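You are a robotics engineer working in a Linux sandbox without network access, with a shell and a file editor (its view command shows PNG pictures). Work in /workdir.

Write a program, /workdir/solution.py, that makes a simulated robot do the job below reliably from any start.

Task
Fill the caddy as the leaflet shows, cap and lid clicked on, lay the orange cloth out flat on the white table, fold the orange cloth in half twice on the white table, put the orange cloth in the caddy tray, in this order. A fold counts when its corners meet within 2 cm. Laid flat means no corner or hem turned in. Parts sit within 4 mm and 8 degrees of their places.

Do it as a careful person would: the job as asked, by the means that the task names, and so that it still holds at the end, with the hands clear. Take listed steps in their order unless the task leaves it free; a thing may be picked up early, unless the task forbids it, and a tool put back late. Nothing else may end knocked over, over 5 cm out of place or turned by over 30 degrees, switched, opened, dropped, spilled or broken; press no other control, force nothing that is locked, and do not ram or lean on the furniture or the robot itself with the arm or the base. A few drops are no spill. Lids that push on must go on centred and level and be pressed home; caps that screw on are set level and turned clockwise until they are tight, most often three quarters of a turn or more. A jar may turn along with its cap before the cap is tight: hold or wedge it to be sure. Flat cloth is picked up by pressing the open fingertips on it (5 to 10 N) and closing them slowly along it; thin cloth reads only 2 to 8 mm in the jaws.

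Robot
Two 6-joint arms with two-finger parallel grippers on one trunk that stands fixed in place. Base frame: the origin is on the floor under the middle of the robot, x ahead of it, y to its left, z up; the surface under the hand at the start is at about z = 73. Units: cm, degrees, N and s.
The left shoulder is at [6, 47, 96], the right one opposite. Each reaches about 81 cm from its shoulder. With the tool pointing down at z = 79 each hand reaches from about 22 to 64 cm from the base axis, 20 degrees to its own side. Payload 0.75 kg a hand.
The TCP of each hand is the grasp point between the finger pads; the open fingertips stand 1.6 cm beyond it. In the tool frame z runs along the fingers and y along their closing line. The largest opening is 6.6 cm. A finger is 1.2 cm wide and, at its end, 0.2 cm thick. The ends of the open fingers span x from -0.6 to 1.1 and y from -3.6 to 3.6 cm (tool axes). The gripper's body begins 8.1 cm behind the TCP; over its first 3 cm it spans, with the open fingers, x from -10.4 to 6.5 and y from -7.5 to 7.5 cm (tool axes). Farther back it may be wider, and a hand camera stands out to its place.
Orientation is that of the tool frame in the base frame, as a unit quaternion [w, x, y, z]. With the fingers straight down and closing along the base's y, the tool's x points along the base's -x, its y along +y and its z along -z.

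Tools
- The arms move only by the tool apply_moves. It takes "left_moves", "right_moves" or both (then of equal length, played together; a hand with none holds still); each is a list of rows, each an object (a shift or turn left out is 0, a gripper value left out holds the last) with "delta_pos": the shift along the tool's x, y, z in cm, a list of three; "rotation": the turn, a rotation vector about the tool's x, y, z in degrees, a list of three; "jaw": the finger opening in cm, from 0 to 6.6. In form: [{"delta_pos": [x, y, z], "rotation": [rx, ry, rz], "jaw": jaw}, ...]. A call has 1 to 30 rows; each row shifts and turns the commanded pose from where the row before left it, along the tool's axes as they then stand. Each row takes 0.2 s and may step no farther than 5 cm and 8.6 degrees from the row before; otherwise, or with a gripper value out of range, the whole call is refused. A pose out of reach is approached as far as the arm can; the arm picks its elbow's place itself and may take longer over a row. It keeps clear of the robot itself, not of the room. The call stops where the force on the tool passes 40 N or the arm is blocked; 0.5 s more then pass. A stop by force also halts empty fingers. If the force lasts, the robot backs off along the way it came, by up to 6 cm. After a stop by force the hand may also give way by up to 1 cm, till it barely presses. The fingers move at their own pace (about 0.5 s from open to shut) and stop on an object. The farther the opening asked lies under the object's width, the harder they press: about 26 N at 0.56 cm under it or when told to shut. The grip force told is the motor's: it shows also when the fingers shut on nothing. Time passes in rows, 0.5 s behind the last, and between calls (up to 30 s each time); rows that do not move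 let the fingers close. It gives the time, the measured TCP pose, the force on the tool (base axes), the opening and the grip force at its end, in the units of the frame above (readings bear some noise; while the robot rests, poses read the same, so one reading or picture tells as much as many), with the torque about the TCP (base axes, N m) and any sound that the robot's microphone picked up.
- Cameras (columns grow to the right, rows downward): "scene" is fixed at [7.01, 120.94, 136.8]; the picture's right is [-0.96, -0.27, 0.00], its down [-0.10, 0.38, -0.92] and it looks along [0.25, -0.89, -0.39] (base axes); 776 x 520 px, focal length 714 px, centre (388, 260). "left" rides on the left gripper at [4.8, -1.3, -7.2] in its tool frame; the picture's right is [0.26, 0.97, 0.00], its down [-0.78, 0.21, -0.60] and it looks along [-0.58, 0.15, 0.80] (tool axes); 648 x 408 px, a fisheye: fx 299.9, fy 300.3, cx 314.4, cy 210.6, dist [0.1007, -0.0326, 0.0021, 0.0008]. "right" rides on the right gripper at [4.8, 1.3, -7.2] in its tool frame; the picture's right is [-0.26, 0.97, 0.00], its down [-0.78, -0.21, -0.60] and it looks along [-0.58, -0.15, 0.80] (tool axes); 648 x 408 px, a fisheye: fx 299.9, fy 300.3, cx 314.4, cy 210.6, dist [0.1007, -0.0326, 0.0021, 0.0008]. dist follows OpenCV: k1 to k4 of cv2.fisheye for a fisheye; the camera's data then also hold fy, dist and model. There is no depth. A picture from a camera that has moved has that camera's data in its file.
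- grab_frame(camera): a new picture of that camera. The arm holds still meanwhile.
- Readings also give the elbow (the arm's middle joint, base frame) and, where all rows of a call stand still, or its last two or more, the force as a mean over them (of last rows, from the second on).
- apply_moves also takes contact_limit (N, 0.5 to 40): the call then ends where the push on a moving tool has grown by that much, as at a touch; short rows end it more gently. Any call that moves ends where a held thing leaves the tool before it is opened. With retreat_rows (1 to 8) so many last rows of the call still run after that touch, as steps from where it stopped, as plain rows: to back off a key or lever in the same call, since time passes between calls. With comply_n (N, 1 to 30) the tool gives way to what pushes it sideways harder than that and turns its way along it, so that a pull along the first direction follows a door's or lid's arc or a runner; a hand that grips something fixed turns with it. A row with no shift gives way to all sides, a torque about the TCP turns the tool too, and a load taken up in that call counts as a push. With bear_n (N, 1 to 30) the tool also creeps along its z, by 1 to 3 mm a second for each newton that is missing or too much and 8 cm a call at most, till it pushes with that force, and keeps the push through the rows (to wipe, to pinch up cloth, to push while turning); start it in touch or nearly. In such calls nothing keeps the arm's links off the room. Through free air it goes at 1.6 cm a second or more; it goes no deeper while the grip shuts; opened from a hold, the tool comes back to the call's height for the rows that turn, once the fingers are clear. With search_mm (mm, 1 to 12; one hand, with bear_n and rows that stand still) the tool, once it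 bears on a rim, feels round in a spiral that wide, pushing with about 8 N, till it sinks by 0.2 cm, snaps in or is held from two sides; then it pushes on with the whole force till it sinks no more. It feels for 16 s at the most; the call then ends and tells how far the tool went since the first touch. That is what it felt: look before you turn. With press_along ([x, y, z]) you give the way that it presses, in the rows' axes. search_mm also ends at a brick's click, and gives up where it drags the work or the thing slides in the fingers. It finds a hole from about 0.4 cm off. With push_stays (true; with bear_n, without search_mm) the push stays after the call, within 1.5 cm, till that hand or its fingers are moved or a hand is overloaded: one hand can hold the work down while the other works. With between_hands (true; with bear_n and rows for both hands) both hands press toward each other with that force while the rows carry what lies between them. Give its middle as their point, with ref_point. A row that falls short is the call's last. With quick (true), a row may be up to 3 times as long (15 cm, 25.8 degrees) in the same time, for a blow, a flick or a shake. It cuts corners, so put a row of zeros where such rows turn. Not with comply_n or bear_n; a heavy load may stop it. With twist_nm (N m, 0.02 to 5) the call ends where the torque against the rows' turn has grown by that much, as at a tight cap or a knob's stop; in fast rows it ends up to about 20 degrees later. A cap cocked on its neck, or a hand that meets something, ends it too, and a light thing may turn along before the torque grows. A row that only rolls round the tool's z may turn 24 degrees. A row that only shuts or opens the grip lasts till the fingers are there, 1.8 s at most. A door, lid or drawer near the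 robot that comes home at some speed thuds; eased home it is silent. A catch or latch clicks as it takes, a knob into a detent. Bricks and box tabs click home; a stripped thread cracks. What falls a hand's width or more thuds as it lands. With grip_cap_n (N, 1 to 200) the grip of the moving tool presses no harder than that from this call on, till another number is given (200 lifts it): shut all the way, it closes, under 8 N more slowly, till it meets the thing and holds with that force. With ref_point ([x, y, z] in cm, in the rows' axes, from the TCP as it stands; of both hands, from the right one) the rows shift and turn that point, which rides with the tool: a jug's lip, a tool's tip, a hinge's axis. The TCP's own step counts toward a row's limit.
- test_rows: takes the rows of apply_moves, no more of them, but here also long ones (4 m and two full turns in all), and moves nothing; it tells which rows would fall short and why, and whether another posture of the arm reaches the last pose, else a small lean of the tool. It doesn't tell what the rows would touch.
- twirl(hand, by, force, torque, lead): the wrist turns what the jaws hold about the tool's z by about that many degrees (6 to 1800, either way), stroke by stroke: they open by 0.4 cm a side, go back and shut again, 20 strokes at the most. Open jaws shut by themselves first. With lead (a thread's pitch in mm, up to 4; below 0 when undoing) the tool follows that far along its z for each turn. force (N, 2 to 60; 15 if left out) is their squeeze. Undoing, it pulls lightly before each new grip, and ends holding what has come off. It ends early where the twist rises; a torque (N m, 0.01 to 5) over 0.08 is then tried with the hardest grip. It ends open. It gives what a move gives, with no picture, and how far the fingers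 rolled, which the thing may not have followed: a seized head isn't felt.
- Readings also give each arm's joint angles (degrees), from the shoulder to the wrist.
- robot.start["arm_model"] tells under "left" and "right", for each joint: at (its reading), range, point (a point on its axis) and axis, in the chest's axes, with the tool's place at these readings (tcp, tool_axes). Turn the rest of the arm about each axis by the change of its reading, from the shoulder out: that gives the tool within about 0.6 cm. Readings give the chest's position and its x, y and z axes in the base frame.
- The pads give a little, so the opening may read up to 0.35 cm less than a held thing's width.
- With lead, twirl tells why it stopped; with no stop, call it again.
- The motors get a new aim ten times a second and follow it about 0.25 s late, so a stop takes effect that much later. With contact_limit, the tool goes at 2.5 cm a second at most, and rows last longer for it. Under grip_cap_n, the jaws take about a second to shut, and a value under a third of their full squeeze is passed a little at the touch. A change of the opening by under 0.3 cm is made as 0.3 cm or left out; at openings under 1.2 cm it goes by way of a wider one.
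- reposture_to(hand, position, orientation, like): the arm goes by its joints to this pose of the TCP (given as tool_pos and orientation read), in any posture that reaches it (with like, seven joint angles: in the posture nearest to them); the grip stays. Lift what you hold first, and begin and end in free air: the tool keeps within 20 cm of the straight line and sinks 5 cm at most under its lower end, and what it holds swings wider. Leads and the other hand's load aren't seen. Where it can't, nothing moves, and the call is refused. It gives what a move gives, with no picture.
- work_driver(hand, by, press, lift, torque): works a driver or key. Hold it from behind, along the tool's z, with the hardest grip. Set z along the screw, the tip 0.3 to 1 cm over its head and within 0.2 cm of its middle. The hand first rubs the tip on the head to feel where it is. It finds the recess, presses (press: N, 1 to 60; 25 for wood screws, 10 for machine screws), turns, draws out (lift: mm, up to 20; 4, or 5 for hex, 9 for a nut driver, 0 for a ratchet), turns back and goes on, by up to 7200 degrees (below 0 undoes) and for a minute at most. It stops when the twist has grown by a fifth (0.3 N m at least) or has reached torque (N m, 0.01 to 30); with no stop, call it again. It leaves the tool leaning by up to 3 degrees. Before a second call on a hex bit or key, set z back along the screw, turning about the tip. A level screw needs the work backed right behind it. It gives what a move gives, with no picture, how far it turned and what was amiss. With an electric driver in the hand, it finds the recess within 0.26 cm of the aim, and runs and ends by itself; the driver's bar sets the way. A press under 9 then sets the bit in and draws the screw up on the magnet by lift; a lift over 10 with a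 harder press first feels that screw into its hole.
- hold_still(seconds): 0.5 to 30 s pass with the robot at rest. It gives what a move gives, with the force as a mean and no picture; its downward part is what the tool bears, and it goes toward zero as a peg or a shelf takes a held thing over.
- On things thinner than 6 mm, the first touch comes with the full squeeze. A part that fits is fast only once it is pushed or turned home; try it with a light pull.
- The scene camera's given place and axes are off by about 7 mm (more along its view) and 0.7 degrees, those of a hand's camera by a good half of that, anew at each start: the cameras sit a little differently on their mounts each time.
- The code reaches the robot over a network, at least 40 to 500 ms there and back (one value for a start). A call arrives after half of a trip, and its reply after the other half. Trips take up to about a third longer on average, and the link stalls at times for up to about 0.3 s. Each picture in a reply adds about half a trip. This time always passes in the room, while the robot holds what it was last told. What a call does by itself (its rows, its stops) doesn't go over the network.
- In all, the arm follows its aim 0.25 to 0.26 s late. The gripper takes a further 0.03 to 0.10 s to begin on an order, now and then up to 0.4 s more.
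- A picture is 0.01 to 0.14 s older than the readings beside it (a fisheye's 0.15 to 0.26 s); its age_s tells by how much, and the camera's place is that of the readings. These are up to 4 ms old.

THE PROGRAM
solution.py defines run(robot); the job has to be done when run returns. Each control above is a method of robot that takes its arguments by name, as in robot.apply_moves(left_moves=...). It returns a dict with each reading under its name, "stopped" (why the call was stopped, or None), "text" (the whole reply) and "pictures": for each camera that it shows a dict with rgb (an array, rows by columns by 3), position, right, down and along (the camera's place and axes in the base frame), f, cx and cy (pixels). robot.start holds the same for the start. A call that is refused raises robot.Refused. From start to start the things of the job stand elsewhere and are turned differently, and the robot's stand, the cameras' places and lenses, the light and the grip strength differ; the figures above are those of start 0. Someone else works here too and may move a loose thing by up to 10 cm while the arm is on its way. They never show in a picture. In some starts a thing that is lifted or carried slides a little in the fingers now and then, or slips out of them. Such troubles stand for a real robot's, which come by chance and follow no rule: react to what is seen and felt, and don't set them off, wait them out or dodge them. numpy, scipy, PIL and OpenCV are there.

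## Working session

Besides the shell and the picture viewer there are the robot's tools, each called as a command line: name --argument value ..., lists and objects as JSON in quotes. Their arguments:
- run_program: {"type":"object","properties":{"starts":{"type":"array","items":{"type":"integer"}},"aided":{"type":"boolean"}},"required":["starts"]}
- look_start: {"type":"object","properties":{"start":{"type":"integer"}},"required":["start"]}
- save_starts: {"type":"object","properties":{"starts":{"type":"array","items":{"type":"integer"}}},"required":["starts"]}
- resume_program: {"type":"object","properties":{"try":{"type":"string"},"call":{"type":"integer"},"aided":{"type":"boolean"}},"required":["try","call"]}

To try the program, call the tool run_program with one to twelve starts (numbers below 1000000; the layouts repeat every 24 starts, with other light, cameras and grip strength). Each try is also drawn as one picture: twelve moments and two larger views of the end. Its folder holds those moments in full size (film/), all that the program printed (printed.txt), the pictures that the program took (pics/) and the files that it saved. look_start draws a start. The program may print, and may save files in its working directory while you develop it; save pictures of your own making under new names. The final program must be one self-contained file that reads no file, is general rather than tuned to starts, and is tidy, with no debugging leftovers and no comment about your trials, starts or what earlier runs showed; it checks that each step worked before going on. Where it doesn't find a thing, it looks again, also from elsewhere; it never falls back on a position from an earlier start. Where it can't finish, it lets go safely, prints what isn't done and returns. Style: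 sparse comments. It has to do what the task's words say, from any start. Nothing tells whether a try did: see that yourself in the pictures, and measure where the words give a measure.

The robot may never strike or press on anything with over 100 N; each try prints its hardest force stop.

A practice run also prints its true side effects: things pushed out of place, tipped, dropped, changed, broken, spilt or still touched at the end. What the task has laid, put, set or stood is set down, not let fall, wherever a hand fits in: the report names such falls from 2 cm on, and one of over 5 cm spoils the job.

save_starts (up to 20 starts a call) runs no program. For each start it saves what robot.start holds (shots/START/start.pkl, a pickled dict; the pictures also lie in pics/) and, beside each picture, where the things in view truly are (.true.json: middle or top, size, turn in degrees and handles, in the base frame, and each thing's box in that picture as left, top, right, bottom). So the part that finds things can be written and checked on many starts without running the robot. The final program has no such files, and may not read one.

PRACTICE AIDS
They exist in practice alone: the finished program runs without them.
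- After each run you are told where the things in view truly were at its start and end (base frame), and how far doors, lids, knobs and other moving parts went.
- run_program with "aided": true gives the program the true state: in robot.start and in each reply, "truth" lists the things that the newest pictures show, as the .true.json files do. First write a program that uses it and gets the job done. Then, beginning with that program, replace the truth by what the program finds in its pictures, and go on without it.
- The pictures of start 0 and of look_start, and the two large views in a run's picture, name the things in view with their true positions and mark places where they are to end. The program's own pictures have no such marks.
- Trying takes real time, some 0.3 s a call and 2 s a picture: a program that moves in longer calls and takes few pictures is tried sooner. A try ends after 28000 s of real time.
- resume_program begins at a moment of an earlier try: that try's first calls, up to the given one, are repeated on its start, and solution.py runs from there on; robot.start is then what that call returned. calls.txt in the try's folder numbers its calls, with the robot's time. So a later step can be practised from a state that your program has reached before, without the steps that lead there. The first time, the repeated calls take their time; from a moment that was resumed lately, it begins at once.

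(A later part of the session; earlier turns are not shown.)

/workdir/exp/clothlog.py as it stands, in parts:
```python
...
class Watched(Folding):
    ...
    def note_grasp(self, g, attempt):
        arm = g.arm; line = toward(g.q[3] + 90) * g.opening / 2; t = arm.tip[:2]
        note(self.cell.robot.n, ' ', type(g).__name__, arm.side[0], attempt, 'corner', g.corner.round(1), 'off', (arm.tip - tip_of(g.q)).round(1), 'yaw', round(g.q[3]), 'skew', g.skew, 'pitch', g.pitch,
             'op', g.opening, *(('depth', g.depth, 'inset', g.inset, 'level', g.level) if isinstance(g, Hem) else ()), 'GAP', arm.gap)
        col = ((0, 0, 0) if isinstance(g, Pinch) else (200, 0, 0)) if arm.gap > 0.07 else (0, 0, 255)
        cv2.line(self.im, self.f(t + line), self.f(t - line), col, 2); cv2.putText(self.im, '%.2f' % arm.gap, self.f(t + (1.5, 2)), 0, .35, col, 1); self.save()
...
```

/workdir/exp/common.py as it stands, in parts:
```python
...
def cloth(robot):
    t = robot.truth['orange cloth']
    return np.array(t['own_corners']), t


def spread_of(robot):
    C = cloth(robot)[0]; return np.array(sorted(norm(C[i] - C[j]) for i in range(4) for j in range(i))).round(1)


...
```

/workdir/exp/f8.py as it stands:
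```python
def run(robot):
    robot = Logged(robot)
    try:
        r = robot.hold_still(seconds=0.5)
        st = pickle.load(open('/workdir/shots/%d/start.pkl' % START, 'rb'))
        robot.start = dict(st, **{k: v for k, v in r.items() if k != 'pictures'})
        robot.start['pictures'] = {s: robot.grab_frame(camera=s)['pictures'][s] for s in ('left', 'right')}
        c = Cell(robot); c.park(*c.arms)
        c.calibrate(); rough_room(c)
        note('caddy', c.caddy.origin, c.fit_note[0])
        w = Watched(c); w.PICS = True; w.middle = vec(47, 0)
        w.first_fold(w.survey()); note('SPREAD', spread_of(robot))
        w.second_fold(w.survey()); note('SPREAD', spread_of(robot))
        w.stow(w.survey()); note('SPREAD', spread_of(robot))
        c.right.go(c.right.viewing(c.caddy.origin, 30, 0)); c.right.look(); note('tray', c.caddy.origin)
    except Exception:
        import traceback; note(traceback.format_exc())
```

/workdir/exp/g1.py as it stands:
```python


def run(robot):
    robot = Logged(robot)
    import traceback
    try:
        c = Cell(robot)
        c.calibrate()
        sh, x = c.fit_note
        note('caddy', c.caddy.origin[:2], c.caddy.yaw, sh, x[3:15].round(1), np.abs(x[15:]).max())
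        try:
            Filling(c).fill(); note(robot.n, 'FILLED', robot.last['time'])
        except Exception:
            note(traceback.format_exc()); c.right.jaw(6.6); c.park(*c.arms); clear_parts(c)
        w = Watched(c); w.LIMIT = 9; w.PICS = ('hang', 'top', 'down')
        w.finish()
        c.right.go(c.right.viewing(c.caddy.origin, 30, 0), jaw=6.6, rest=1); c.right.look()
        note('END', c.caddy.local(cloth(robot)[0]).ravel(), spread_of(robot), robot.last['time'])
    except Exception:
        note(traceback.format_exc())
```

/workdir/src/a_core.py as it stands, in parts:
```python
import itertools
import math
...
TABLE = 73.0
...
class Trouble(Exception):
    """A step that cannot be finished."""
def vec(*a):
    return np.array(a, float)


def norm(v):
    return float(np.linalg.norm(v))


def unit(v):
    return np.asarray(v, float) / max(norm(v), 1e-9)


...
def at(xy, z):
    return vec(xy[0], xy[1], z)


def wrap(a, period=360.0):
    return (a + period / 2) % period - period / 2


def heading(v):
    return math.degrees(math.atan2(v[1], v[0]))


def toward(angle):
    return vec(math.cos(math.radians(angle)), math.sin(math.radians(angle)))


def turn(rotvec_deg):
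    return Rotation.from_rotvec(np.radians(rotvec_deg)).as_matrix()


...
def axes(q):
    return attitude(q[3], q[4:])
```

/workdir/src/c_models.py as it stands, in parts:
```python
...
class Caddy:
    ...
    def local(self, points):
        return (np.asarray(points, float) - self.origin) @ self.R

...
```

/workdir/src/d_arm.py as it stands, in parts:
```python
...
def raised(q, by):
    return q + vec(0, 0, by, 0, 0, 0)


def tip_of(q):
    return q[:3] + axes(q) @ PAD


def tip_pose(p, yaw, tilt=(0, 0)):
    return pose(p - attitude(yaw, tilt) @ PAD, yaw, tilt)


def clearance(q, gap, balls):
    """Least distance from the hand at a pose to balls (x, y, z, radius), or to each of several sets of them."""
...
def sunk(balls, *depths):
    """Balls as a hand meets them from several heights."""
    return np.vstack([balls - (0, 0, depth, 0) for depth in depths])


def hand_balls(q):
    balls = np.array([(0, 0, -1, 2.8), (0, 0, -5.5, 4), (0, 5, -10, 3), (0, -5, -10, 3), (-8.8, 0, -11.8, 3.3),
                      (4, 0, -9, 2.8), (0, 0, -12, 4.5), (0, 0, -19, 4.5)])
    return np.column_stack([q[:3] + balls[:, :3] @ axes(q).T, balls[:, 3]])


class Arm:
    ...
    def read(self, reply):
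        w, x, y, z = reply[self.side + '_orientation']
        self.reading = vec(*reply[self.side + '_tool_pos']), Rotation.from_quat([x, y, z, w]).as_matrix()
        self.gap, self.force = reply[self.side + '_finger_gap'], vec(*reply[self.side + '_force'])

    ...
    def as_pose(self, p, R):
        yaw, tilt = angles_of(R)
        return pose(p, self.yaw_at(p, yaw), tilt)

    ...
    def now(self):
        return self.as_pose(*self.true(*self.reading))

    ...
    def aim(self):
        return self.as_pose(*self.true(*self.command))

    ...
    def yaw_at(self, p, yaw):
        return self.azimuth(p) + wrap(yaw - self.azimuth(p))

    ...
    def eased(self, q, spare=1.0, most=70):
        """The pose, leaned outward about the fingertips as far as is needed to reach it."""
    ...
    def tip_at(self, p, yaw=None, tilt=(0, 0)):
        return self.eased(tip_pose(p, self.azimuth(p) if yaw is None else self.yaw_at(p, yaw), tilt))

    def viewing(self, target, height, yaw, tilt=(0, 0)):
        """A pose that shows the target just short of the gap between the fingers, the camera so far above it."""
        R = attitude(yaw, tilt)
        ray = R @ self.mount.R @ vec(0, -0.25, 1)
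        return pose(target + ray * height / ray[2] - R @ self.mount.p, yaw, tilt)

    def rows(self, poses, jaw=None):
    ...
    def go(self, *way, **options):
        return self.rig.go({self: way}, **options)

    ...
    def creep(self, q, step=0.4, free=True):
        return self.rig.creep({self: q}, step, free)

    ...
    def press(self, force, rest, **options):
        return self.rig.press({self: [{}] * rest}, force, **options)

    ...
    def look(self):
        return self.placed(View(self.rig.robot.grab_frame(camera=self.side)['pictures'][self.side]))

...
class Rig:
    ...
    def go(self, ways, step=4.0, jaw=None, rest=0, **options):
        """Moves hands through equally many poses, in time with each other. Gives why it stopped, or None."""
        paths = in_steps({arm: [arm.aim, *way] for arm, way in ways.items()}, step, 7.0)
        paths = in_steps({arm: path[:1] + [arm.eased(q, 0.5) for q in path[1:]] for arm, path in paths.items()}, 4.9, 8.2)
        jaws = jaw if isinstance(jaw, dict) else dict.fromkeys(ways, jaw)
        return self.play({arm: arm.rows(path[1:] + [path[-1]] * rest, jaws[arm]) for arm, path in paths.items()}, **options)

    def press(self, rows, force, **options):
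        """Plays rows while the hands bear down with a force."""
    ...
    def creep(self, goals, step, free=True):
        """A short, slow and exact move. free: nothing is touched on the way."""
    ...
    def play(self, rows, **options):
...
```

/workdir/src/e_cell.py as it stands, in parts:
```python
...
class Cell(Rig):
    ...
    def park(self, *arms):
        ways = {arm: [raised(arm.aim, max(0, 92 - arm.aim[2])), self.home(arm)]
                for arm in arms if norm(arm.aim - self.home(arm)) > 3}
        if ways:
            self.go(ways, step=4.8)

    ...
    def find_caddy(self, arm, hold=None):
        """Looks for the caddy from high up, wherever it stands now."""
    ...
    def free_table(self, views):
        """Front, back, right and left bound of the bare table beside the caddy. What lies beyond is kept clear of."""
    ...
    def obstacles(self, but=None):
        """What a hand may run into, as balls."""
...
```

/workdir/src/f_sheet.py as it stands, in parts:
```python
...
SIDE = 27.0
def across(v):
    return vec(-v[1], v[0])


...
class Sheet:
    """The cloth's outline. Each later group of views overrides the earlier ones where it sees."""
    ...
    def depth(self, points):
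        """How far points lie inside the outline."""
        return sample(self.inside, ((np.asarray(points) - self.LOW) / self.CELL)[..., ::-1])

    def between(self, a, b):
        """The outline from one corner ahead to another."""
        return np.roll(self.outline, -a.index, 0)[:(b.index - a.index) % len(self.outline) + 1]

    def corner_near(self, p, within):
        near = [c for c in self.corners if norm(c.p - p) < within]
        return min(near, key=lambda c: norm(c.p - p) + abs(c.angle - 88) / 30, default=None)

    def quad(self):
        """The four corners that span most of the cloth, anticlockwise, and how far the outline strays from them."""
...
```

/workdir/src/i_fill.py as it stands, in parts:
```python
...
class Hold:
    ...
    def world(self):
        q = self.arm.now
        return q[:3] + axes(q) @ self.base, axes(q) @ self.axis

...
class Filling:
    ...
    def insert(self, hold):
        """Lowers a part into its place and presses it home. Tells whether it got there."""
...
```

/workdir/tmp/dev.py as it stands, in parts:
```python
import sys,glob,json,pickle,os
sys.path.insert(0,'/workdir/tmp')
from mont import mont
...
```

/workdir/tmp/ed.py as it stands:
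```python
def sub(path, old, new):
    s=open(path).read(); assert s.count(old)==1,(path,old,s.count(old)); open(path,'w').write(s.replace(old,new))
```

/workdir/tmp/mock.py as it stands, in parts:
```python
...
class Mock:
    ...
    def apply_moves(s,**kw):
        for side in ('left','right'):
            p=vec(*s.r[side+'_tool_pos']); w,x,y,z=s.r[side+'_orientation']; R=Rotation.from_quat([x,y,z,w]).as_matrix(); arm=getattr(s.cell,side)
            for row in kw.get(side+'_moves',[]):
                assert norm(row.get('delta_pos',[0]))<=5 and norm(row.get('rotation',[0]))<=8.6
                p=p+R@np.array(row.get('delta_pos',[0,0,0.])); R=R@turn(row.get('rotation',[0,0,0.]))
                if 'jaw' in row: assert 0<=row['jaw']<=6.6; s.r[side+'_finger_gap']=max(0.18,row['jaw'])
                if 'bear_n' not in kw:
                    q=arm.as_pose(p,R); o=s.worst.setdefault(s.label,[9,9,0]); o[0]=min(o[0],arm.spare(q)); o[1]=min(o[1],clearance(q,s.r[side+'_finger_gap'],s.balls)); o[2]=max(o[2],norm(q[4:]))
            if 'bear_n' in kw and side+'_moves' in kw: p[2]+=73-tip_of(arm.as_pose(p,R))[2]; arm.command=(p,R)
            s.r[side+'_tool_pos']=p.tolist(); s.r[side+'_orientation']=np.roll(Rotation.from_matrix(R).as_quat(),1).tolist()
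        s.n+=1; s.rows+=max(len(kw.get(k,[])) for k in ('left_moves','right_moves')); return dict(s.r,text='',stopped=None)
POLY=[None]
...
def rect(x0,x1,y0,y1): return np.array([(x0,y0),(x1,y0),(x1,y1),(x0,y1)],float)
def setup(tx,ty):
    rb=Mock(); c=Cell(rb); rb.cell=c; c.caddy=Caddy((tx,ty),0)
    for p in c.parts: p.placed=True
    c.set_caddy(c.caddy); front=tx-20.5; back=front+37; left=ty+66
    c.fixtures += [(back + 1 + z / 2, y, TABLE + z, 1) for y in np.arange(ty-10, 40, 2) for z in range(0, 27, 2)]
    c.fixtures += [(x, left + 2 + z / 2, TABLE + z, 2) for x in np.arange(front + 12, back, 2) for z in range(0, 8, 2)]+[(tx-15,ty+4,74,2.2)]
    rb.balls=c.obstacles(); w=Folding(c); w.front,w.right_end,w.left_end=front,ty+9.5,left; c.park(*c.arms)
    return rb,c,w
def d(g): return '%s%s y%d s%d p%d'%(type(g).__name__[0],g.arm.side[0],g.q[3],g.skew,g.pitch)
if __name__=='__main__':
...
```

```bash
cd /workdir; cat > src/g_cloth.py <<'EOF'


# ---------------------------------------------------------------- taking hold of the cloth

Stance = collections.namedtuple('Stance', 'cost q skew pitch opening')


class Grip:
    """A hand's hold near a corner of the cloth. along leads from the corner along an edge, inward away from that edge.

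    skew is how far the fingers' closing line is turned for the sake of reach, spin how far the cloth is turned once lifted.
    """

    def __init__(self, arm, sheet, corner, along, inward, spin=0.0, layers=1):
        self.arm, self.sheet, self.corner, self.along, self.inward = arm, sheet, corner, along, inward
        self.spin, self.layers, self.stance = spin, layers, None

    def follow(self, sheet, within):
        seen = sheet.corner_near(self.corner, within)
        self.sheet, self.corner = sheet, seen.p if seen else self.corner

    def stances(self, balls, front, attempt):
        """Poses on the table that are within reach and clear of the balls, near the one chosen before if there is one."""
        arm, stances = self.arm, []
        balls = sunk(balls[np.linalg.norm(balls[:, :2] - self.corner, axis=1) < 28], 0, 4)
        spare, room = (0.3, 0.5) if self.stance else (1.0, 0.9)
        for skew in self.skews:
            closing = self.closing() + skew
            middle, opening, misfit = self.place(toward(closing), attempt)
            if misfit > 7 or middle[0] - opening / 2 * abs(toward(closing)[0]) < front + 0.3:
                continue
            for yaw in (arm.yaw_at(middle, closing + s) for s in (-90, 90)):
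                twist = abs(self.hanging_yaw(yaw, skew) + 45 * arm.sign)
                if twist > 150 or self.stance and abs(yaw - self.stance.q[3]) > 35:
                    continue
                for pitch in range(-36, 37, 4):
                    q = tip_pose(at(middle, TABLE), yaw, pitch * toward(yaw))
                    if arm.spare(raised(q, -1)) > spare and min(clearance(q, gap, balls) for gap in (0, opening)) > room:
                        stances.append(Stance(misfit + 0.025 * abs(pitch) + 0.02 * abs(skew) + 0.006 * twist, q, skew, pitch, opening))
        return stances

    def hanging_yaw(self, yaw, skew):
        return yaw + self.spin

    def line(self):
        return toward(self.closing() + self.stance.skew)

    def pinned(self):
        pass


class Pinch(Grip):
    """Both fingertips stand on the cloth, at least a margin inside its outline, and gather its top layer."""
    ROLLS, FORCE, PARTING = (0, 0, 0), 8, 4.5

    def __init__(self, *args, margin=0.7, **more):
        super().__init__(*args, **more)
        self.margin, self.skews = margin, range(-90, 90, 15)

    def closing(self):
        return heading(self.along)

    def place(self, line, attempt):
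        opening = 4.0 + 0.5 * attempt
        middles = self.corner + np.moveaxis(np.mgrid[-9:9.1:0.25, -9:9.1:0.25], 0, -1).reshape(-1, 2)
        inside = np.min([self.sheet.depth(middles + s * (opening / 2 + 0.1) * line + t * across(line))
                         for s in (-1, 1) for t in (-0.5, 0.5)], axis=0)
        costs = np.linalg.norm(middles - self.corner - self.along, axis=1) + 5 * np.maximum(self.margin + 0.2 * attempt - inside, 0)
        return middles[costs.argmin()], opening, costs.min() - 1.5 * (self.margin - 0.7)


class Hem(Grip):
    """One finger pins the cloth while the other, on the table, pushes its edge up between them."""
    ROLLS, FORCE, PARTING = (2, 0, 4), 14, 1.7

    def __init__(self, *args, inset=1.7, depth=2.5, skews=(0, 10, -10, 20, -20, 30, -30, 45, -45), **more):
        super().__init__(*args, **more)
        self.inset, self.depth, self.skews, self.level, self.pin = inset, depth, skews, 0.0, None

    def closing(self):
        return heading(self.inward)

    def hanging_yaw(self, yaw, skew):
        return yaw - skew + self.spin

    def place(self, line, attempt):
        pins = self.corner + self.depth * self.inward + np.arange(self.inset, self.inset + 5, 0.2)[:, None] * self.along
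        k = int(np.argmax(self.sheet.depth(pins) > 1.0))
        steps = np.arange(0, 6, 0.05)
        outside = np.max([self.sheet.depth(pins[k] - steps[:, None] * line + t * across(line)) for t in (-0.6, 0, 0.6)], 0) < 0
        opening = steps[outside.argmax()] + 0.7
        return pins[k] - opening / 2 * line, opening, 2 + 0.2 * k if 2.2 < opening < 6 else math.inf

    def pinned(self):
        """Notes which point of the cloth the inner finger stands on."""
        arm = self.arm
        self.level = arm.tip[2] - TABLE - 0.1 * self.layers
        self.follow(Sheet([arm.look()], level=arm.tip[2]), 2.0)
        self.pin = arm.tip[:2] + self.stance.opening / 2 * self.line()
        self.depth, self.inset = (self.pin - self.corner) @ self.inward, (self.pin - self.corner) @ self.along

    def pose(self, p, z, lean, turned=0.0, pitch=None):
        """The hand over a point, leaned inward and turned from the way it took hold, and pitched as the reach asks."""
        yaw, line = self.stance.q[3] + turned, toward(self.closing() + self.stance.skew + turned)
        wanted = self.stance.pitch if pitch is None else pitch
        poses = [tip_pose(at(p, TABLE + self.level + z), yaw, lean * line + pitch * toward(yaw))
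                 for pitch in sorted(range(-40, 41, 2), key=lambda pitch: abs(pitch - wanted))]
        return next((q for q in poses if self.arm.spare(q) > 0.7), max(poses, key=self.arm.spare))


class Handling:
    def __init__(self, cell):
        self.cell, self.left, self.right = cell, cell.left, cell.right
        self.middle, self.front = vec(46, cell.caddy.origin[1] + 26), None

    def survey(self):
        """The cloth's outline from high up, with both hands clear of it."""
        for attempt in range(4):
            target = at(np.clip(self.middle, (36, -14), (50, 14)), TABLE)
            self.cell.go({arm: [raised(arm.aim, max(0, 82 - arm.aim[2])), arm.viewing(target, 48, -85 * arm.sign, (0, -7 * arm.sign))]
                          for arm in self.cell.arms}, step=4.8, jaw=6.6, rest=1)
            self.views = [[self.right.look()]]
            sheet = Sheet(*self.views)
            if not sheet.whole or self.front is None:
                self.views.insert(0, [self.left.look()])
                sheet = Sheet(*self.views)
            if self.front is None:
                self.front, _, self.right_end, self.left_end = self.cell.free_table(sum(self.views, self.cell.views))
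            if sheet.found and (sheet.whole or attempt):
                self.middle = sheet.middle
                return sheet
            self.middle = sheet.middle if sheet.found else vec(40, (-14, 14, 0, 0)[attempt])
        raise Trouble('the cloth was not found')

    def plan(self, grips, held=(), attempt=0):
        """Chooses the grips' stances so that the hands also keep clear of each other. Tells whether there are any."""
        balls, options = np.vstack([self.cell.obstacles()] + [hand_balls(grip.arm.now) for grip in held]), []
        for grip in grips:
            options.append(grip.stances(balls, self.front, attempt))
            if not options[-1]:
                return False
        costs = sum(np.ix_(*[[stance.cost for stance in stances] for stances in options]))
        if len(grips) > 1:
            others = np.array([sunk(hand_balls(stance.q), -3, 0, 3) for stance in options[1]])
            room = np.array([clearance(stance.q, stance.opening, others) for stance in options[0]])
            costs = costs + np.where(room > 0.5, 0.5 * np.maximum(2 - room, 0), math.inf)
        if costs.min() == math.inf:
            return False
        for grip, stances, k in zip(grips, options, np.unravel_index(costs.argmin(), costs.shape)):
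            grip.stance = stances[k]
        return True

    def hover(self, grips):
        ways = {}
        for grip in grips:
            over = grip.arm.eased(raised(grip.stance.q, 7))
            ways[grip.arm] = [grip.arm.eased(raised(over, np.clip(grip.arm.aim[2] - over[2], 0, 9))), over]
        self.cell.go(ways, step=4.8, jaw=4.5, rest=1)

    def close(self, grips, attempt):
        """Stands the open fingertips down, presses and shuts them slowly, with all hands at once."""
        cell, poses = self.cell, {}
        for grip in grips:
            q = grip.stance.q
            poses[grip.arm] = tip_pose(tip_of(q), q[3], q[4:] + grip.ROLLS[attempt] * grip.line())
        cell.go({arm: [raised(q, 3)] for arm, q in poses.items()}, jaw={grip.arm: grip.stance.opening for grip in grips})
        cell.creep({arm: raised(q, 0.9) for arm, q in poses.items()}, 0.7, False)
        for grip in grips:
            grip.arm.press(grip.FORCE + attempt, rest=4)
        for grip in grips:
            grip.pinned()
        for _ in range(3):
            shares = np.r_[np.linspace(1, 0, int(max(arm.gap for arm in poses) / 0.45) + 2)[1:], 0, 0]
            if not cell.press({arm: [{'jaw': float(arm.gap * s), 'delta_pos': [0, 0, 0.002]} for s in shares] for arm in poses},
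                              float(np.mean([grip.FORCE for grip in grips])) + attempt):
                break

    def take(self, grips):
        """Looks closely and takes hold; a hand that misses tries again. Tells whether all hands hold the cloth."""
        held, empty = [], grips
        for attempt in range(3):
            self.hover(empty)
            for grip in empty:
                grip.follow(Sheet(*self.views, [grip.arm.look()], level=TABLE + 0.15 * grip.layers), 3.0)
            if not all(grip.sheet.found for grip in empty) or not self.plan(empty, held, attempt):
                self.note_step('no plan')
                break
            self.close(empty, attempt)
            for grip in empty:
                self.note_grasp(grip, attempt)
            held = [grip for grip in grips if 0.07 < grip.arm.gap < 1.6]
            empty = [grip for grip in grips if grip not in held]
            if not empty:
                return True
            self.cell.go({grip.arm: [raised(grip.arm.aim, 2)] for grip in empty}, jaw=2.0)
        self.let_go(held, vec(0, 0))
        return False

    def holding(self, grips):
        return all(grip.arm.gap > 0.07 for grip in grips)

    def let_go(self, grips, away):
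        """Opens a little and draws the fingers back along themselves, then up."""
        if grips:
            self.cell.play({grip.arm: [{'jaw': float(j), 'delta_pos': [0, 0, -0.002]} for j in np.linspace(1, grip.PARTING, 3)]
                            for grip in grips})
            self.cell.go({grip.arm: [raised(grip.arm.aim + np.r_[at(out * away, 0) - back * axes(grip.arm.aim)[:, 2], 0, 0, 0], up)
                                     for back, out, up in ((1, 0.9, 0), (2.5, 1.5, 0.5), (2.5, 1.5, 4.5))] for grip in grips}, step=1.5)

    def note_grasp(self, *a):
        pass

    def note_step(self, *a):
        pass


# ---------------------------------------------------------------- laying it out

class Spreading(Handling):
    def __init__(self, cell):
        super().__init__(cell)
        self.doubtful, self.hems_only, self.chance = None, False, np.random.default_rng(1)

    def centre_for(self, width):
        """Where along the table a cloth of some width is within both hands' reach and clear of other things."""
        low, high = self.right_end + width / 2 + (6.5 if width < 31 else 9), self.left_end - width / 2 - 4
        return float(np.clip(5.5, low, high)) if low < high else (low + high) / 2

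    def pairs(self, sheet, daring, stuck=False):
        """Grips for both hands to lift the cloth by, the likeliest first."""
        options, share = [], sheet.area / SIDE ** 2
        for a, b in itertools.permutations(sheet.corners, 2):
            length, line, edge = norm(b.p - a.p), unit(b.p - a.p), sheet.between(a, b)
            stray = np.abs((edge - a.p) @ across(line)).max()
            if share > 0.4 and 16 < length < SIDE + 2.5 and stray < 2.5 and len(edge) * sheet.STEP < 1.3 * length:
                doubtful = self.doubtful is not None and max(abs(c.p[0] - self.doubtful) for c in (a, b)) < 6
                score = (2 + (0.15 if share > 0.62 else 0.04) * min(length - 26, 0) + 0.4 * (a.trueness + b.trueness)
                         - 0.1 * stray - (0.35 if share > 0.62 else 1) * doubtful)
                ends = [(a, line, across(line)), (b, -line, across(line))]
            elif length > 11 and a.index < b.index:
                score = length / 40 + sum(0.2 * np.clip((130 - c.angle) / 40, 0, 1) - 0.06 * min(c.blunt, 2) for c in (a, b))
                ends = [(c, c.sides[0], across(c.sides[0])) if c.runs[0] > c.runs[1] else (c, c.sides[1], -across(c.sides[1]))
                        for c in (a, b)]
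            else:
                continue
            options.append((score + 0.15 * abs(line[1]) + daring * self.chance.normal(), ends))

        def grip(arm, hems, spin, corner, *ways):
            if hems and (self.hems_only or share > 0.62 and corner.trueness > 0.3):
                return Hem(arm, sheet, corner.p, *ways, spin)
            return Pinch(arm, sheet, corner.p, *ways, spin, margin=3.0 if stuck and corner.angle > 70 else 0.7)

        for _, ends in sorted(options, key=lambda option: -option[0])[:8]:
            ends.sort(key=lambda end: -end[0].p[1])
            for (a, b), hems in itertools.product((ends, ends[::-1]), (True, False) if self.hems_only or share > 0.62 else [False]):
                spin = wrap(90 - heading(a[0].p - b[0].p))
                if abs(spin) < 105:
                    yield [grip(arm, hems, spin, *end) for arm, end in zip(self.cell.arms, (a, b))]

    def abreast(self, grips, span, x, z):
        """Poses of both hands that hold the cloth across the table, leaned apart as far as they need to be."""
        y = self.centre_for(span + 3.5)
        for lean in range(0, 40, 4):
            poses = {g.arm: g.arm.tip_at(vec(x, y + g.arm.sign * span / 2, TABLE + z), g.hanging_yaw(g.stance.q[3], g.stance.skew),
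                                         (0, -g.arm.sign * lean)) for g in grips}
            if clearance(poses[self.left], 0.2, hand_balls(poses[self.right])) > 2:
                break
        return poses

    def carry(self, grips, span, way, step=3.0):
        poses = [self.abreast(grips, span, self.front + x, z) for x, z in way]
        return self.cell.go({grip.arm: [p[grip.arm] for p in poses] for grip in grips}, step) is None and self.holding(grips)

    def lift(self, grips, span):
        """Raises both hands and turns them about their middle till they are abreast."""
        goals, start = self.abreast(grips, span, self.front + 7, 30), (self.left.tip + self.right.tip) / 2
        shift, ways = sum(map(tip_of, goals.values())) / 2 - start, {}
        for grip in grips:
            q, ways[grip.arm] = grip.arm.aim, []
            for share, z in ((0, 8), (0.25, 18), (0.5, 24), (0.75, 28)):
                R = turn([0, 0, share * grip.spin])
                tip = at(start + share * shift + R @ (grip.arm.tip - start), grip.arm.tip[2] + z)
                ways[grip.arm].append(tip_pose(tip, q[3] + share * grip.spin, R[:2, :2] @ q[4:]))
            ways[grip.arm].append(goals[grip.arm])
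        self.cell.go(ways)

    def spread(self, grips):
        """Lifts the cloth, draws it taut, and trails it over the table's edge, which wipes it smooth."""
        span = norm((self.left.tip - self.right.tip)[:2]) - 0.5
        self.lift(grips, span)
        while span < 35 and self.holding(grips):
            wanted = span + 2.2
            self.carry(grips, wanted, [(7, 30)])
            span = min(wanted, norm(self.left.tip - self.right.tip) + 0.5)
            if wanted - span > 0.7:
                span -= 1.1
                break
        self.note_step('taut', span)
        end = np.interp(span, (28, 32), (SIDE + np.interp(self.front, (25, 30), (0.8, -1)), 22))
        if self.holding(grips) and self.carry(grips, span, [(-4, 30), (-4, 30), (-4, 30), (-4, 13)], 2.5):
            self.note_step('hang')
            self.carry(grips, span, [(8, 10), (end - 8, 5.5), (end - 2.5, 2), (end, 0.8)])
            self.note_step('laid')
        else:
            self.carry(grips, span, [(4, 28), (end - 4, 1)])
        self.doubtful, self.middle = self.front + end, vec(self.front + 16, self.centre_for(span + 3.5))
        self.let_go(grips, vec(1, 0))

    def shake_out(self, sheet):
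        """Lifts the cloth by one corner and trails it across the middle of the table."""
        corners = sorted(sheet.corners, key=lambda c: c.angle + 15 * self.chance.normal())
        grips = [(Hem if self.hems_only else Pinch)(arm, sheet, c.p, c.sides[0], across(c.sides[0]))
                 for c in corners for arm in sorted(self.cell.arms, key=lambda arm: -arm.sign * c.p[1])]
        grip = next((grip for grip in grips if self.plan([grip])), None)
        if grip is None:
            return False
        arm, y = grip.arm, self.centre_for(36)
        self.cell.park(*[other for other in self.cell.arms if other is not arm])
        if not self.take([grip]):
            return False
        way = [arm.tip_at(vec(self.front + x, y + arm.sign * side, TABLE + z))
               for x, side, z in ((17, -8, 38), (17, -6, 31), (15, 7, 17), (14, 14, 4), (14, 15, 0.6))]
        arm.go(raised(arm.aim, 8), raised(arm.aim, 22), *way)
        self.let_go([grip], vec(0, arm.sign))
        self.doubtful, self.middle = None, vec(self.front + 15, y)
        return True

    def is_flat(self, sheet, slack=0.0):
        corners, stray = sheet.quad()
        if stray > 1.1 + slack or sheet.area < (0.94 - 0.04 * slack) * SIDE ** 2:
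            return False
        sides, diagonals = (np.linalg.norm(corners - np.roll(corners, k, 0), axis=1) for k in (1, 2))
        return sides.min() > SIDE - 1.1 - slack and diagonals.min() > 1.414 * SIDE - 1.5 - slack and corners[:, 0].min() > self.front

    def lay_flat(self, ready):
        """Lifts and lays the cloth till it lies flat and ready(sheet) gives something, which is returned."""
        areas = []
        for lift in range(16):
            sheet = self.survey()
            areas.append(sheet.area / SIDE ** 2)
            result = self.is_flat(sheet, min(0.7, 0.2 * sum(area > 0.9 for area in areas[:-1]))) and ready(sheet)
            if result:
                return result
            stuck = len(areas) > 2 and 0.42 < min(areas[-3:]) and max(areas[-3:]) < 0.56
            grips = next((pair for pair in self.pairs(sheet, 0.03 * lift, stuck) if self.plan(pair)), None)
            if grips and self.take(grips):
                self.spread(grips)
                areas, self.hems_only = [] if stuck else areas, False
            elif not grips and self.shake_out(sheet):
                self.hems_only = False
            else:
                self.hems_only = not self.hems_only
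        raise Trouble('the cloth would not lie flat')
EOF
cat > src/h_fold.py <<'EOF'


# ---------------------------------------------------------------- folding it and putting it away

def in_order(corners):
    """Near right, near left, far right and far left corner."""
    corners = corners[np.argsort(corners[:, 0])]
    return [p for pair in (corners[:2], corners[2:]) for p in pair[np.argsort(pair[:, 1])]]


def box_of(sheet):
    return in_order(cv2.boxPoints(cv2.minAreaRect(np.float32(sheet.outline))).astype(float))


class Folding(Spreading):
    LEAN = 25

    def far_hems(self, sheet, corners, layers):
        """The far hems and the near corners, if both hands can take hold."""
        near_right, near_left, far_right, far_left = corners
        inward = unit(near_left + near_right - far_left - far_right)
        hems = [Hem(arm, sheet, corner, arm.sign * across(inward), inward, layers=layers, skews=[0])
                for arm, corner in zip(self.cell.arms, (far_left, far_right))]
        return inward[0] < -0.97 and self.plan(hems) and (hems, [near_left, near_right])

    def turn_over(self, hems, targets):
        """Takes hems and carries them over, till their corners lie on the targets."""
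        if not self.take(hems):
            return False
        starts = [hem.arm.tip[:2] for hem in hems]
        targets = [target + 0.8 * (start - hem.pin) for hem, start, target in zip(hems, starts, targets)]

        def poses(over, height, droop=0.0):
            goals = {}
            for hem, start, target in zip(hems, starts, targets):
                p = start + over * (target + hem.inset * hem.along - hem.depth * hem.inward - start)
                lean = min(self.LEAN * over ** 1.5, 5 * (p[0] - 27))
                goals[hem.arm] = hem.pose(p, max(height * (SIDE / 2 - hem.depth), 1.2) + droop, -lean)
            return goals

        def through(*way):
            way = [poses(*point, 0.8) for point in way]
            self.cell.go({hem.arm: [goals[hem.arm] for goals in way] for hem in hems}, step=2.2, rest=1)

        for way in (((0.02, 0.2), (0.1, 0.42), (0.27, 0.75), (0.5, 1.04), (0.68, 0.92)), [(0.85, 0.5)]):
            through(*way)
            for k, hem in enumerate(hems):
                seen = Sheet([hem.arm.look()], level=TABLE + hem.level + 0.15 * hem.layers).corner_near(targets[k], 2.5)
                self.note_step('land %s target %s seen %s' % (hem.arm.side[0], targets[k].round(1), seen and (seen.p.round(1), round(seen.angle))))
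                targets[k] = seen.p if seen and abs(seen.angle - 90) < 20 else targets[k]
        self.cell.creep(poses(0.96, 0.23), 1.2)
        self.cell.creep(poses(1, 0), 0.6)
        self.note_step('down', [tip_of(q).round(1) for q in poses(1, 0).values()])
        held = self.holding(hems)
        self.let_go(hems, hems[0].inward)
        self.middle = np.mean(targets, 0) - SIDE / 4 * hems[0].inward
        return held

    def slide(self, start, yaw, goal, by):
        """Stands the open fingertips on the folded cloth and slides it to a point, turning it by an angle."""
        arm = self.left

        def on_way(share, z):
            turned = yaw + share * by
            return tip_pose(at(start + min(1, 1.6 * share) * (goal - start), z), turned, 12 * toward(turned))

        self.cell.park(self.right)
        arm.go(on_way(0, 90), on_way(0, TABLE + 4), step=4.8, jaw=6.6)
        arm.creep(on_way(0, TABLE + 1.3), 0.9)
        arm.press(12, rest=4)
        self.note_step('slide0', arm.tip.round(1), arm.now[3:].round(1))
        z, steps = tip_of(arm.aim)[2], int(max(norm(goal - start) / 0.7, abs(by) / 5)) + 2
        self.cell.press({arm: arm.rows([on_way(min(1, k / steps), z) for k in range(1, steps + 2)])}, 12)
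        self.note_step('slide1', arm.tip.round(1), arm.now[3:].round(1))
        arm.go(raised(arm.aim, 2), raised(arm.aim, 7), step=1.5)
        self.middle = goal

    def first_fold(self, sheet):
        placed = abs(sheet.middle[1] - self.centre_for(SIDE)) < 4 and sheet.middle[0] < self.front + 20
        return placed and self.far_hems(sheet, in_order(sheet.quad()[0]), 1)

    def second_fold(self, sheet):
        """Slides the folded cloth round till it points away from the robot, and folds it again."""
        goal = vec(max(self.front + 1, 26.5) + SIDE / 2, max(1, self.right_end + 15.5))
        for _ in range(3):
            near_right, near_left, far_right, _ = corners = box_of(sheet)
            length = max(near_left - near_right, far_right - near_right, key=norm)
            by = -((heading(length) + 45) % 180 - 45)
            fold = abs(by) < 8 and norm(sheet.middle - goal) < 2.5 and self.far_hems(sheet, corners, 2)
            if fold:
                return self.turn_over(*fold)
            self.slide(sheet.middle, -90 - by, goal, by)
            sheet = self.survey()
            if not self.folded(sheet, SIDE):
                break
        return False

    def folded(self, sheet, length):
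        """Whether the outline is that of an evenly folded cloth."""
        a, b, c, _ = box_of(sheet)
        short, long = sorted((norm(b - a), norm(c - a)))
        self.note_step('box %.2f x %.2f fill %.3f' % (long, short, sheet.area / short / long))
        return -2.2 < long - length < 1.8 and -2 < short - SIDE / 2 < 1.5 and sheet.area > 0.82 * short * long

    def stow(self, sheet):
        """Takes the cloth by its last fold and trails it over the tray's wall."""
        loose, _, corner, other = box_of(sheet)
        inward, arm = unit(loose - corner), self.right
        self.cell.park(self.left)
        self.cell.find_caddy(arm)
        caddy = self.cell.caddy
        turned = wrap(caddy.yaw + 90 - heading(inward))
        hem = Hem(arm, sheet, corner, unit(other - corner), inward, turned, 4, inset=norm(other - corner) / 2, depth=3.3, skews=[0])
        if not self.plan([hem]) or not self.take([hem]):
            return False
        x, y = hem.inset - norm(other - corner) / 2, hem.depth - norm(loose - corner) / 2
        start = arm.tip[:2]
        arm.go(*[hem.pose(start - out * inward + side * across(inward), z, 8, share * turned)
                 for out, side, z, share in ((1, 0, 3, 0), (2, 0, 8, 0), (1, 1, 12, 0.5), (1, 5, 10, 1))], step=2)
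        self.note_step('stow up')
        for ahead, z in ((min(20, caddy.local(arm.tip)[1] - 4), 7), (9, 6.5), (1, 5.5), (y + 0.3, 2.2)):
            arm.go(hem.pose(caddy.world([x, ahead, 0]), z, self.LEAN, turned, 14), step=2.2)
            self.note_step('stow')
        self.let_go([hem], -toward(caddy.yaw + 90) / 2)
        self.middle = caddy.origin[:2]
        return True

    def finish(self):
        for _ in range(4):
            hems, targets = self.lay_flat(self.first_fold)
            self.note_step('FLAT')
            self.turn_over(hems, targets)
            self.doubtful = self.middle[0] - SIDE / 4
            sheet = self.survey()
            if self.folded(sheet, SIDE):
                self.second_fold(sheet)
                self.doubtful = None
                sheet = self.survey()
                if self.folded(sheet, SIDE / 2) and self.stow(sheet):
                    return
        raise Trouble('the cloth would not fold evenly')
EOF
sed -i 's/^import itertools/import collections\nimport itertools/' src/a_core.py
cat > tmp/e2.py <<'EOF'
import sys; sys.path.insert(0,'/workdir/tmp')
from ed import sub
P='/workdir/exp/clothlog.py'
sub(P,"line = toward(g.q[3] + 90) * g.opening / 2;","s = g.stance; line = toward(s.q[3] + 90) * s.opening / 2;")
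sub(P,"""(arm.tip - tip_of(g.q)).round(1), 'yaw', round(g.q[3]), 'skew', g.skew, 'pitch', g.pitch,
             'op', g.opening,""","""(arm.tip - tip_of(s.q)).round(1), 'yaw', round(s.q[3]), 'skew', s.skew, 'pitch', s.pitch,
             'op', s.opening,""")
P='/workdir/exp/g1.py'
sub(P,"spread_of(robot), robot.last['time'])","spread_of(robot))")
P='/workdir/tmp/mock.py'
s=open(P).read()
i=s.index("def d(g)")
s=s[:i]+'''def d(g): return '%s%s y%d s%d p%d'%(type(g).__name__[0],g.arm.side[0],g.stance.q[3],g.stance.skew,g.stance.pitch)
if __name__=='__main__':
  for tx,ty in ((45.3,-20),(45.3,-25),(45.3,-40),(50.3,-25),(50.3,-30)):
    rb,c,w=setup(tx,ty); f=w.front; y=w.centre_for(27); t0=time.time(); print('tray',tx,ty,'y',y)
    G=[]; Handling.note_grasp=lambda s,g,a:G.append(d(g))
    yy=w.centre_for(38)
    for name,poly in (('tri',np.array([(f+24,yy+18.5),(f+24,yy-18.5),(f+5,yy)])),('square',rect(f+2.5,f+29.5,y-13.5,y+13.5)),('side tuck',rect(f+2.5,f+29.5,y-9,y+13.5)),('side tuck r',rect(f+2.5,f+29.5,y-13.5,y+9)))[:int(sys.argv[1])]:
        POLY[0]=poly; rb.label='survey'; S=w.survey(); w.doubtful=f+27; rb.label=name
        g=next((p for p in w.pairs(S,0) if w.plan(p)),None)
        if g is None: print('  ',name,'NO PLAN'); continue
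        w.take(g); real=w.holding
        span=norm(g[0].corner-g[1].corner)-3.4; w.holding=lambda gs:norm(c.left.tip-c.right.tip)<span+0.3 or sys._getframe(1).f_code.co_name!='spread' or sys._getframe(1).f_lineno>L0
        import inspect; src,l0=inspect.getsourcelines(Spreading.spread); L0=l0+5
        w.spread(g); w.holding=real; print('  ',name,G,[x.corner.round() for x in g],round(g[0].spin)); G.clear()
    n=f+(2.8 if tx<48 else 1.5)
    POLY[0]=rect(n,n+27,y-13.5,y+13.5); rb.label='survey'; S=w.survey(); rb.label='fold1'; r=w.first_fold(S); print('   flat',w.is_flat(S),bool(r))
    if r: w.turn_over(*r)
    POLY[0]=rect(n,n+13.2,y-13.5,y+13.5); rb.label='survey'; S=w.survey(); rb.label='slide'
    sl=w.slide
    def slide(start,yaw,goal,by):
        sl(start,yaw,goal,by); POLY[0]=rect(goal[0]-13.5,goal[0]+13.5,goal[1]-6.6,goal[1]+6.6); rb.label='fold2'; print('    slide',goal,round(yaw),round(by))
    w.slide=slide
    print('   ',w.folded(S,27),w.second_fold(S))
    m=POLY[0].mean(0); POLY[0]=rect(m[0]-12.5,m[0]+0.5,m[1]-6.6,m[1]+6.6); rb.label='survey'; S=w.survey(); rb.label='stow'; print('   ',w.folded(S,13.5),w.stow(S),G)
    print('   ',{k:np.round(v,1).tolist() for k,v in rb.worst.items()},rb.rows,round(time.time()-t0))
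'''
s=s.replace("        s.n+=1;","        s.n+=1;").replace("s.worst.setdefault(s.label,[9,9,0])","s.worst.setdefault(s.label,[9,9,0,9])")
s=s.replace("""        for side in ('left','right'):
            p=vec""","""        tr={}
        for side in ('left','right'):
            p=vec""").replace("""                if 'jaw' in row:""","""                tr.setdefault(side,[]).append(arm.as_pose(p,R))
                if 'jaw' in row:""").replace("        s.n+=1;","""        o=s.worst.setdefault(s.label,[9,9,0,9]); k=max(map(len,tr.values()))
        for a,b in zip(*[tr.get(a.side,[a.now]*k) for a in s.cell.arms]): o[3]=min(o[3],clearance(a,1,hand_balls(b)))
        s.n+=1;""")
open(P,'w').write(s)
EOF
python tmp/e2.py; cat tmp/dev.py | head -20; cd tmp; cd ..; python tmp/mock.py 4
```

```text
import sys,glob,json,pickle,os
sys.path.insert(0,'/workdir/tmp')
from mont import mont
for _f in sorted(glob.glob('/workdir/src/[a-z]_*.py')): exec(compile(open(_f).read(),_f,'exec'))
np.set_printoptions(precision=2,suppress=True,linewidth=170)
def pic(run,n,cam):
    c=json.load(open(f'{run}/pics/{n:03d}_{cam}.json')); c['rgb']=cv2.imread(f'{run}/pics/{n:03d}_{cam}.png')[:,:,::-1]; return c
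def log(run):
    f=open(run+'/log.pkl','rb');o=[]
    while True:
        try:o.append(pickle.load(f))
        except Exception: return o
def shots(run,cam=None):
    """(n,cam,picture,last readings,truth) for each picture of a run"""
    files=sorted(glob.glob(run+'/pics/*.png'),key=lambda f:int(os.path.basename(f).split('_')[0]));o=[];last=None
    js=[(f,json.load(open(f[:-3]+'json'))) for f in files]; k=0
    for e in log(run):
        r=e[3]
        if 'left_tool_pos' in r: last=r
        for c,p in (r.get('pictures') or {}).items():
tray 45.3 -20 y 9.5
   tri ['Pl y-46 s0 p0', 'Pr y58 s-75 p36'] [array([49., 36.]), array([30., 18.])] 46
   square ['Hl y-89 s0 p0', 'Hr y90 s0 p12'] [array([27., 23.]), array([27., -4.])] 0
   side tuck ['Hl y-209 s-30 p-16', 'Hr y0 s0 p16'] [array([54.,  1.]), array([27.,  1.])] 90
   side tuck r ['Pl y-90 s0 p0', 'Pr y-90 s0 p-32'] [array([54., 19.]), array([27., 19.])] 90
   flat True False
    slide [40.  5.] 0 -90
    slide [40.  5.] -90 0
    slide [40.  5.] -90 0
    True False
    True True ['Hr y90 s0 p12']
    {'': [6.1, 9.0, 1.2, 9.0], 'survey': [0.9, 4.3, 18.0, 3.3], 'tri': [1.2, 2.0, 36.0, 2.3], 'square': [1.6, 1.5, 18.0, 1.9], 'side tuck': [1.1, 1.5, 20.0, 0.6], 'side tuck r': [0.5, 1.8, 36.0, 5.9], 'slide': [1.6, 7.4, 12.0, 9.0], 'fold2': [4.6, 9.0, 12.0, 9.0], 'stow': [0.7, 3.8, 28.7, 9.0]} 778 4
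tray 45.3 -25 y 5.5
   tri ['Pl y-46 s0 p0', 'Pr y-76 s-30 p-28'] [array([49., 31.]), array([30., 13.])] 46
   square ['Hl y-89 s0 p0', 'Hr y90 s0 p12'] [array([27., 19.]), array([27., -8.])] 0
   side tuck ['Pl y-90 s0 p0', 'Pr y90 s0 p36'] [array([54., 19.]), array([27., 19.])] 90
   side tuck r ['Pl y-90 s0 p0', 'Pr y-90 s0 p-20'] [array([54., 15.]), array([27., 15.])] 90
   flat True False
    slide [40.  1.] 0 -90
    True True
    True True ['Hl y90 s0 p-16', 'Hr y90 s0 p28', 'Hr y90 s0 p0']
    {'': [6.1, 9.0, 1.2, 9.0], 'survey': [0.7, 3.4, 21.7, 1.3], 'tri': [0.7, 2.2, 36.0, 4.0], 'square': [0.8, 1.7, 12.2, 2.0], 'side tuck': [1.3, 2.2, 36.0, 5.5], 'side tuck r': [0.7, 2.2, 20.0, 4.6], 'slide': [3.7, 7.4, 12.0, 9.0], 'fold2': [0.4, 0.2, 31.3, -3.3], 'stow': [1.0, 3.7, 28.7, 9.0]} 799 4
tray 45.3 -40 y 5.5
   tri ['Pl y46 s0 p0', 'Pr y46 s0 p0'] [array([30.,  3.]), array([ 49., -15.])] -46
   square ['Hl y-89 s0 p0', 'Hr y90 s0 p12'] [array([27., 19.]), array([27., -8.])] 0
   side tuck ['Pl y-90 s0 p0', 'Pr y90 s0 p36'] [array([54., 19.]), array([27., 19.])] 90
   side tuck r ['Pl y-90 s0 p0', 'Pr y-90 s0 p-20'] [array([54., 15.]), array([27., 15.])] 90
   flat True True
    slide [40.  1.] 0 -90
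    True True
    True True ['Hl y-89 s0 p0', 'Hr y90 s0 p20', 'Hl y-90 s0 p32', 'Hr y90 s0 p36', 'Hr y90 s0 p0']
    {'': [6.1, 9.0, 1.2, 9.0], 'survey': [0.7, 3.2, 21.2, -3.3], 'tri': [1.2, 2.2, 17.0, 3.1], 'square': [1.1, 1.6, 12.2, 1.8], 'side tuck': [1.3, 2.2, 36.0, 5.5], 'side tuck r': [0.7, 2.2, 20.0, 4.6], 'fold1': [0.8, 0.1, 26.6, 2.5], 'slide': [5.7, 7.4, 12.5, 9.0], 'fold2': [0.8, 0.1, 37.1, -3.3], 'stow': [0.7, 3.8, 28.7, 9.0]} 837 4
tray 50.3 -25 y 5.5
   tri ['Pl y-46 s0 p0', 'Pr y-91 s-45 p-32'] [array([54., 31.]), array([35., 13.])] 46
   square ['Hl y-89 s0 p0', 'Hr y90 s0 p12'] [array([32., 19.]), array([32., -8.])] 0
   side tuck ['Hl y0 s0 p24', 'Hr y200 s20 p-32'] [array([32., -3.]), array([59., -3.])] -90
   side tuck r ['Hl y-180 s0 p-8', 'Hr y29 s30 p32'] [array([59., 15.]), array([32., 15.])] 90
   flat True False
    slide [44.3  1. ] 0 -90
    slide [44.3  1. ] -90 0
    slide [44.3  1. ] -90 0
    True False
    True True ['Hr y89 s0 p8']
    {'': [6.1, 9.0, 1.2, 9.0], 'survey': [0.8, 6.2, 16.5, 3.6], 'tri': [0.7, 1.0, 36.0, 5.8], 'square': [1.1, 4.5, 15.0, 2.2], 'side tuck': [0.6, 4.6, 32.1, 0.9], 'side tuck r': [1.4, 1.2, 32.1, 0.9], 'slide': [1.7, 9.0, 12.0, 9.0], 'fold2': [1.6, 9.0, 12.3, 9.0], 'stow': [1.0, 4.0, 28.7, 9.0]} 775 4
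tray 50.3 -30 y 5.5
   tri ['Pl y-46 s0 p0', 'Pr y-76 s-30 p-20'] [array([54., 26.]), array([35.,  8.])] 46
   square ['Hl y-89 s0 p0', 'Hr y90 s0 p12'] [array([32., 19.]), array([32., -8.])] 0
   side tuck ['Hl y0 s0 p24', 'Hr y200 s20 p-32'] [array([32., -3.]), array([59., -3.])] -90
   side tuck r ['Hl y-180 s0 p-8', 'Hr y29 s30 p32'] [array([59., 15.]), array([32., 15.])] 90
   flat True False
    slide [44.3  1. ] 0 -90
    slide [44.3  1. ] -90 0
    slide [44.3  1. ] -90 0
    True False
    True True ['Hr y89 s0 p8']
    {'': [6.1, 9.0, 1.2, 9.0], 'survey': [0.8, 6.0, 16.3, 3.5], 'tri': [0.4, 3.9, 28.0, 4.4], 'square': [1.1, 6.5, 15.0, 2.0], 'side tuck': [0.6, 4.6, 32.1, 0.9], 'side tuck r': [1.4, 1.2, 32.1, 0.9], 'slide': [1.7, 9.0, 12.0, 9.0], 'fold2': [1.6, 9.0, 12.3, 9.0], 'stow': [1.0, 4.0, 28.7, 9.0]} 775 4
```

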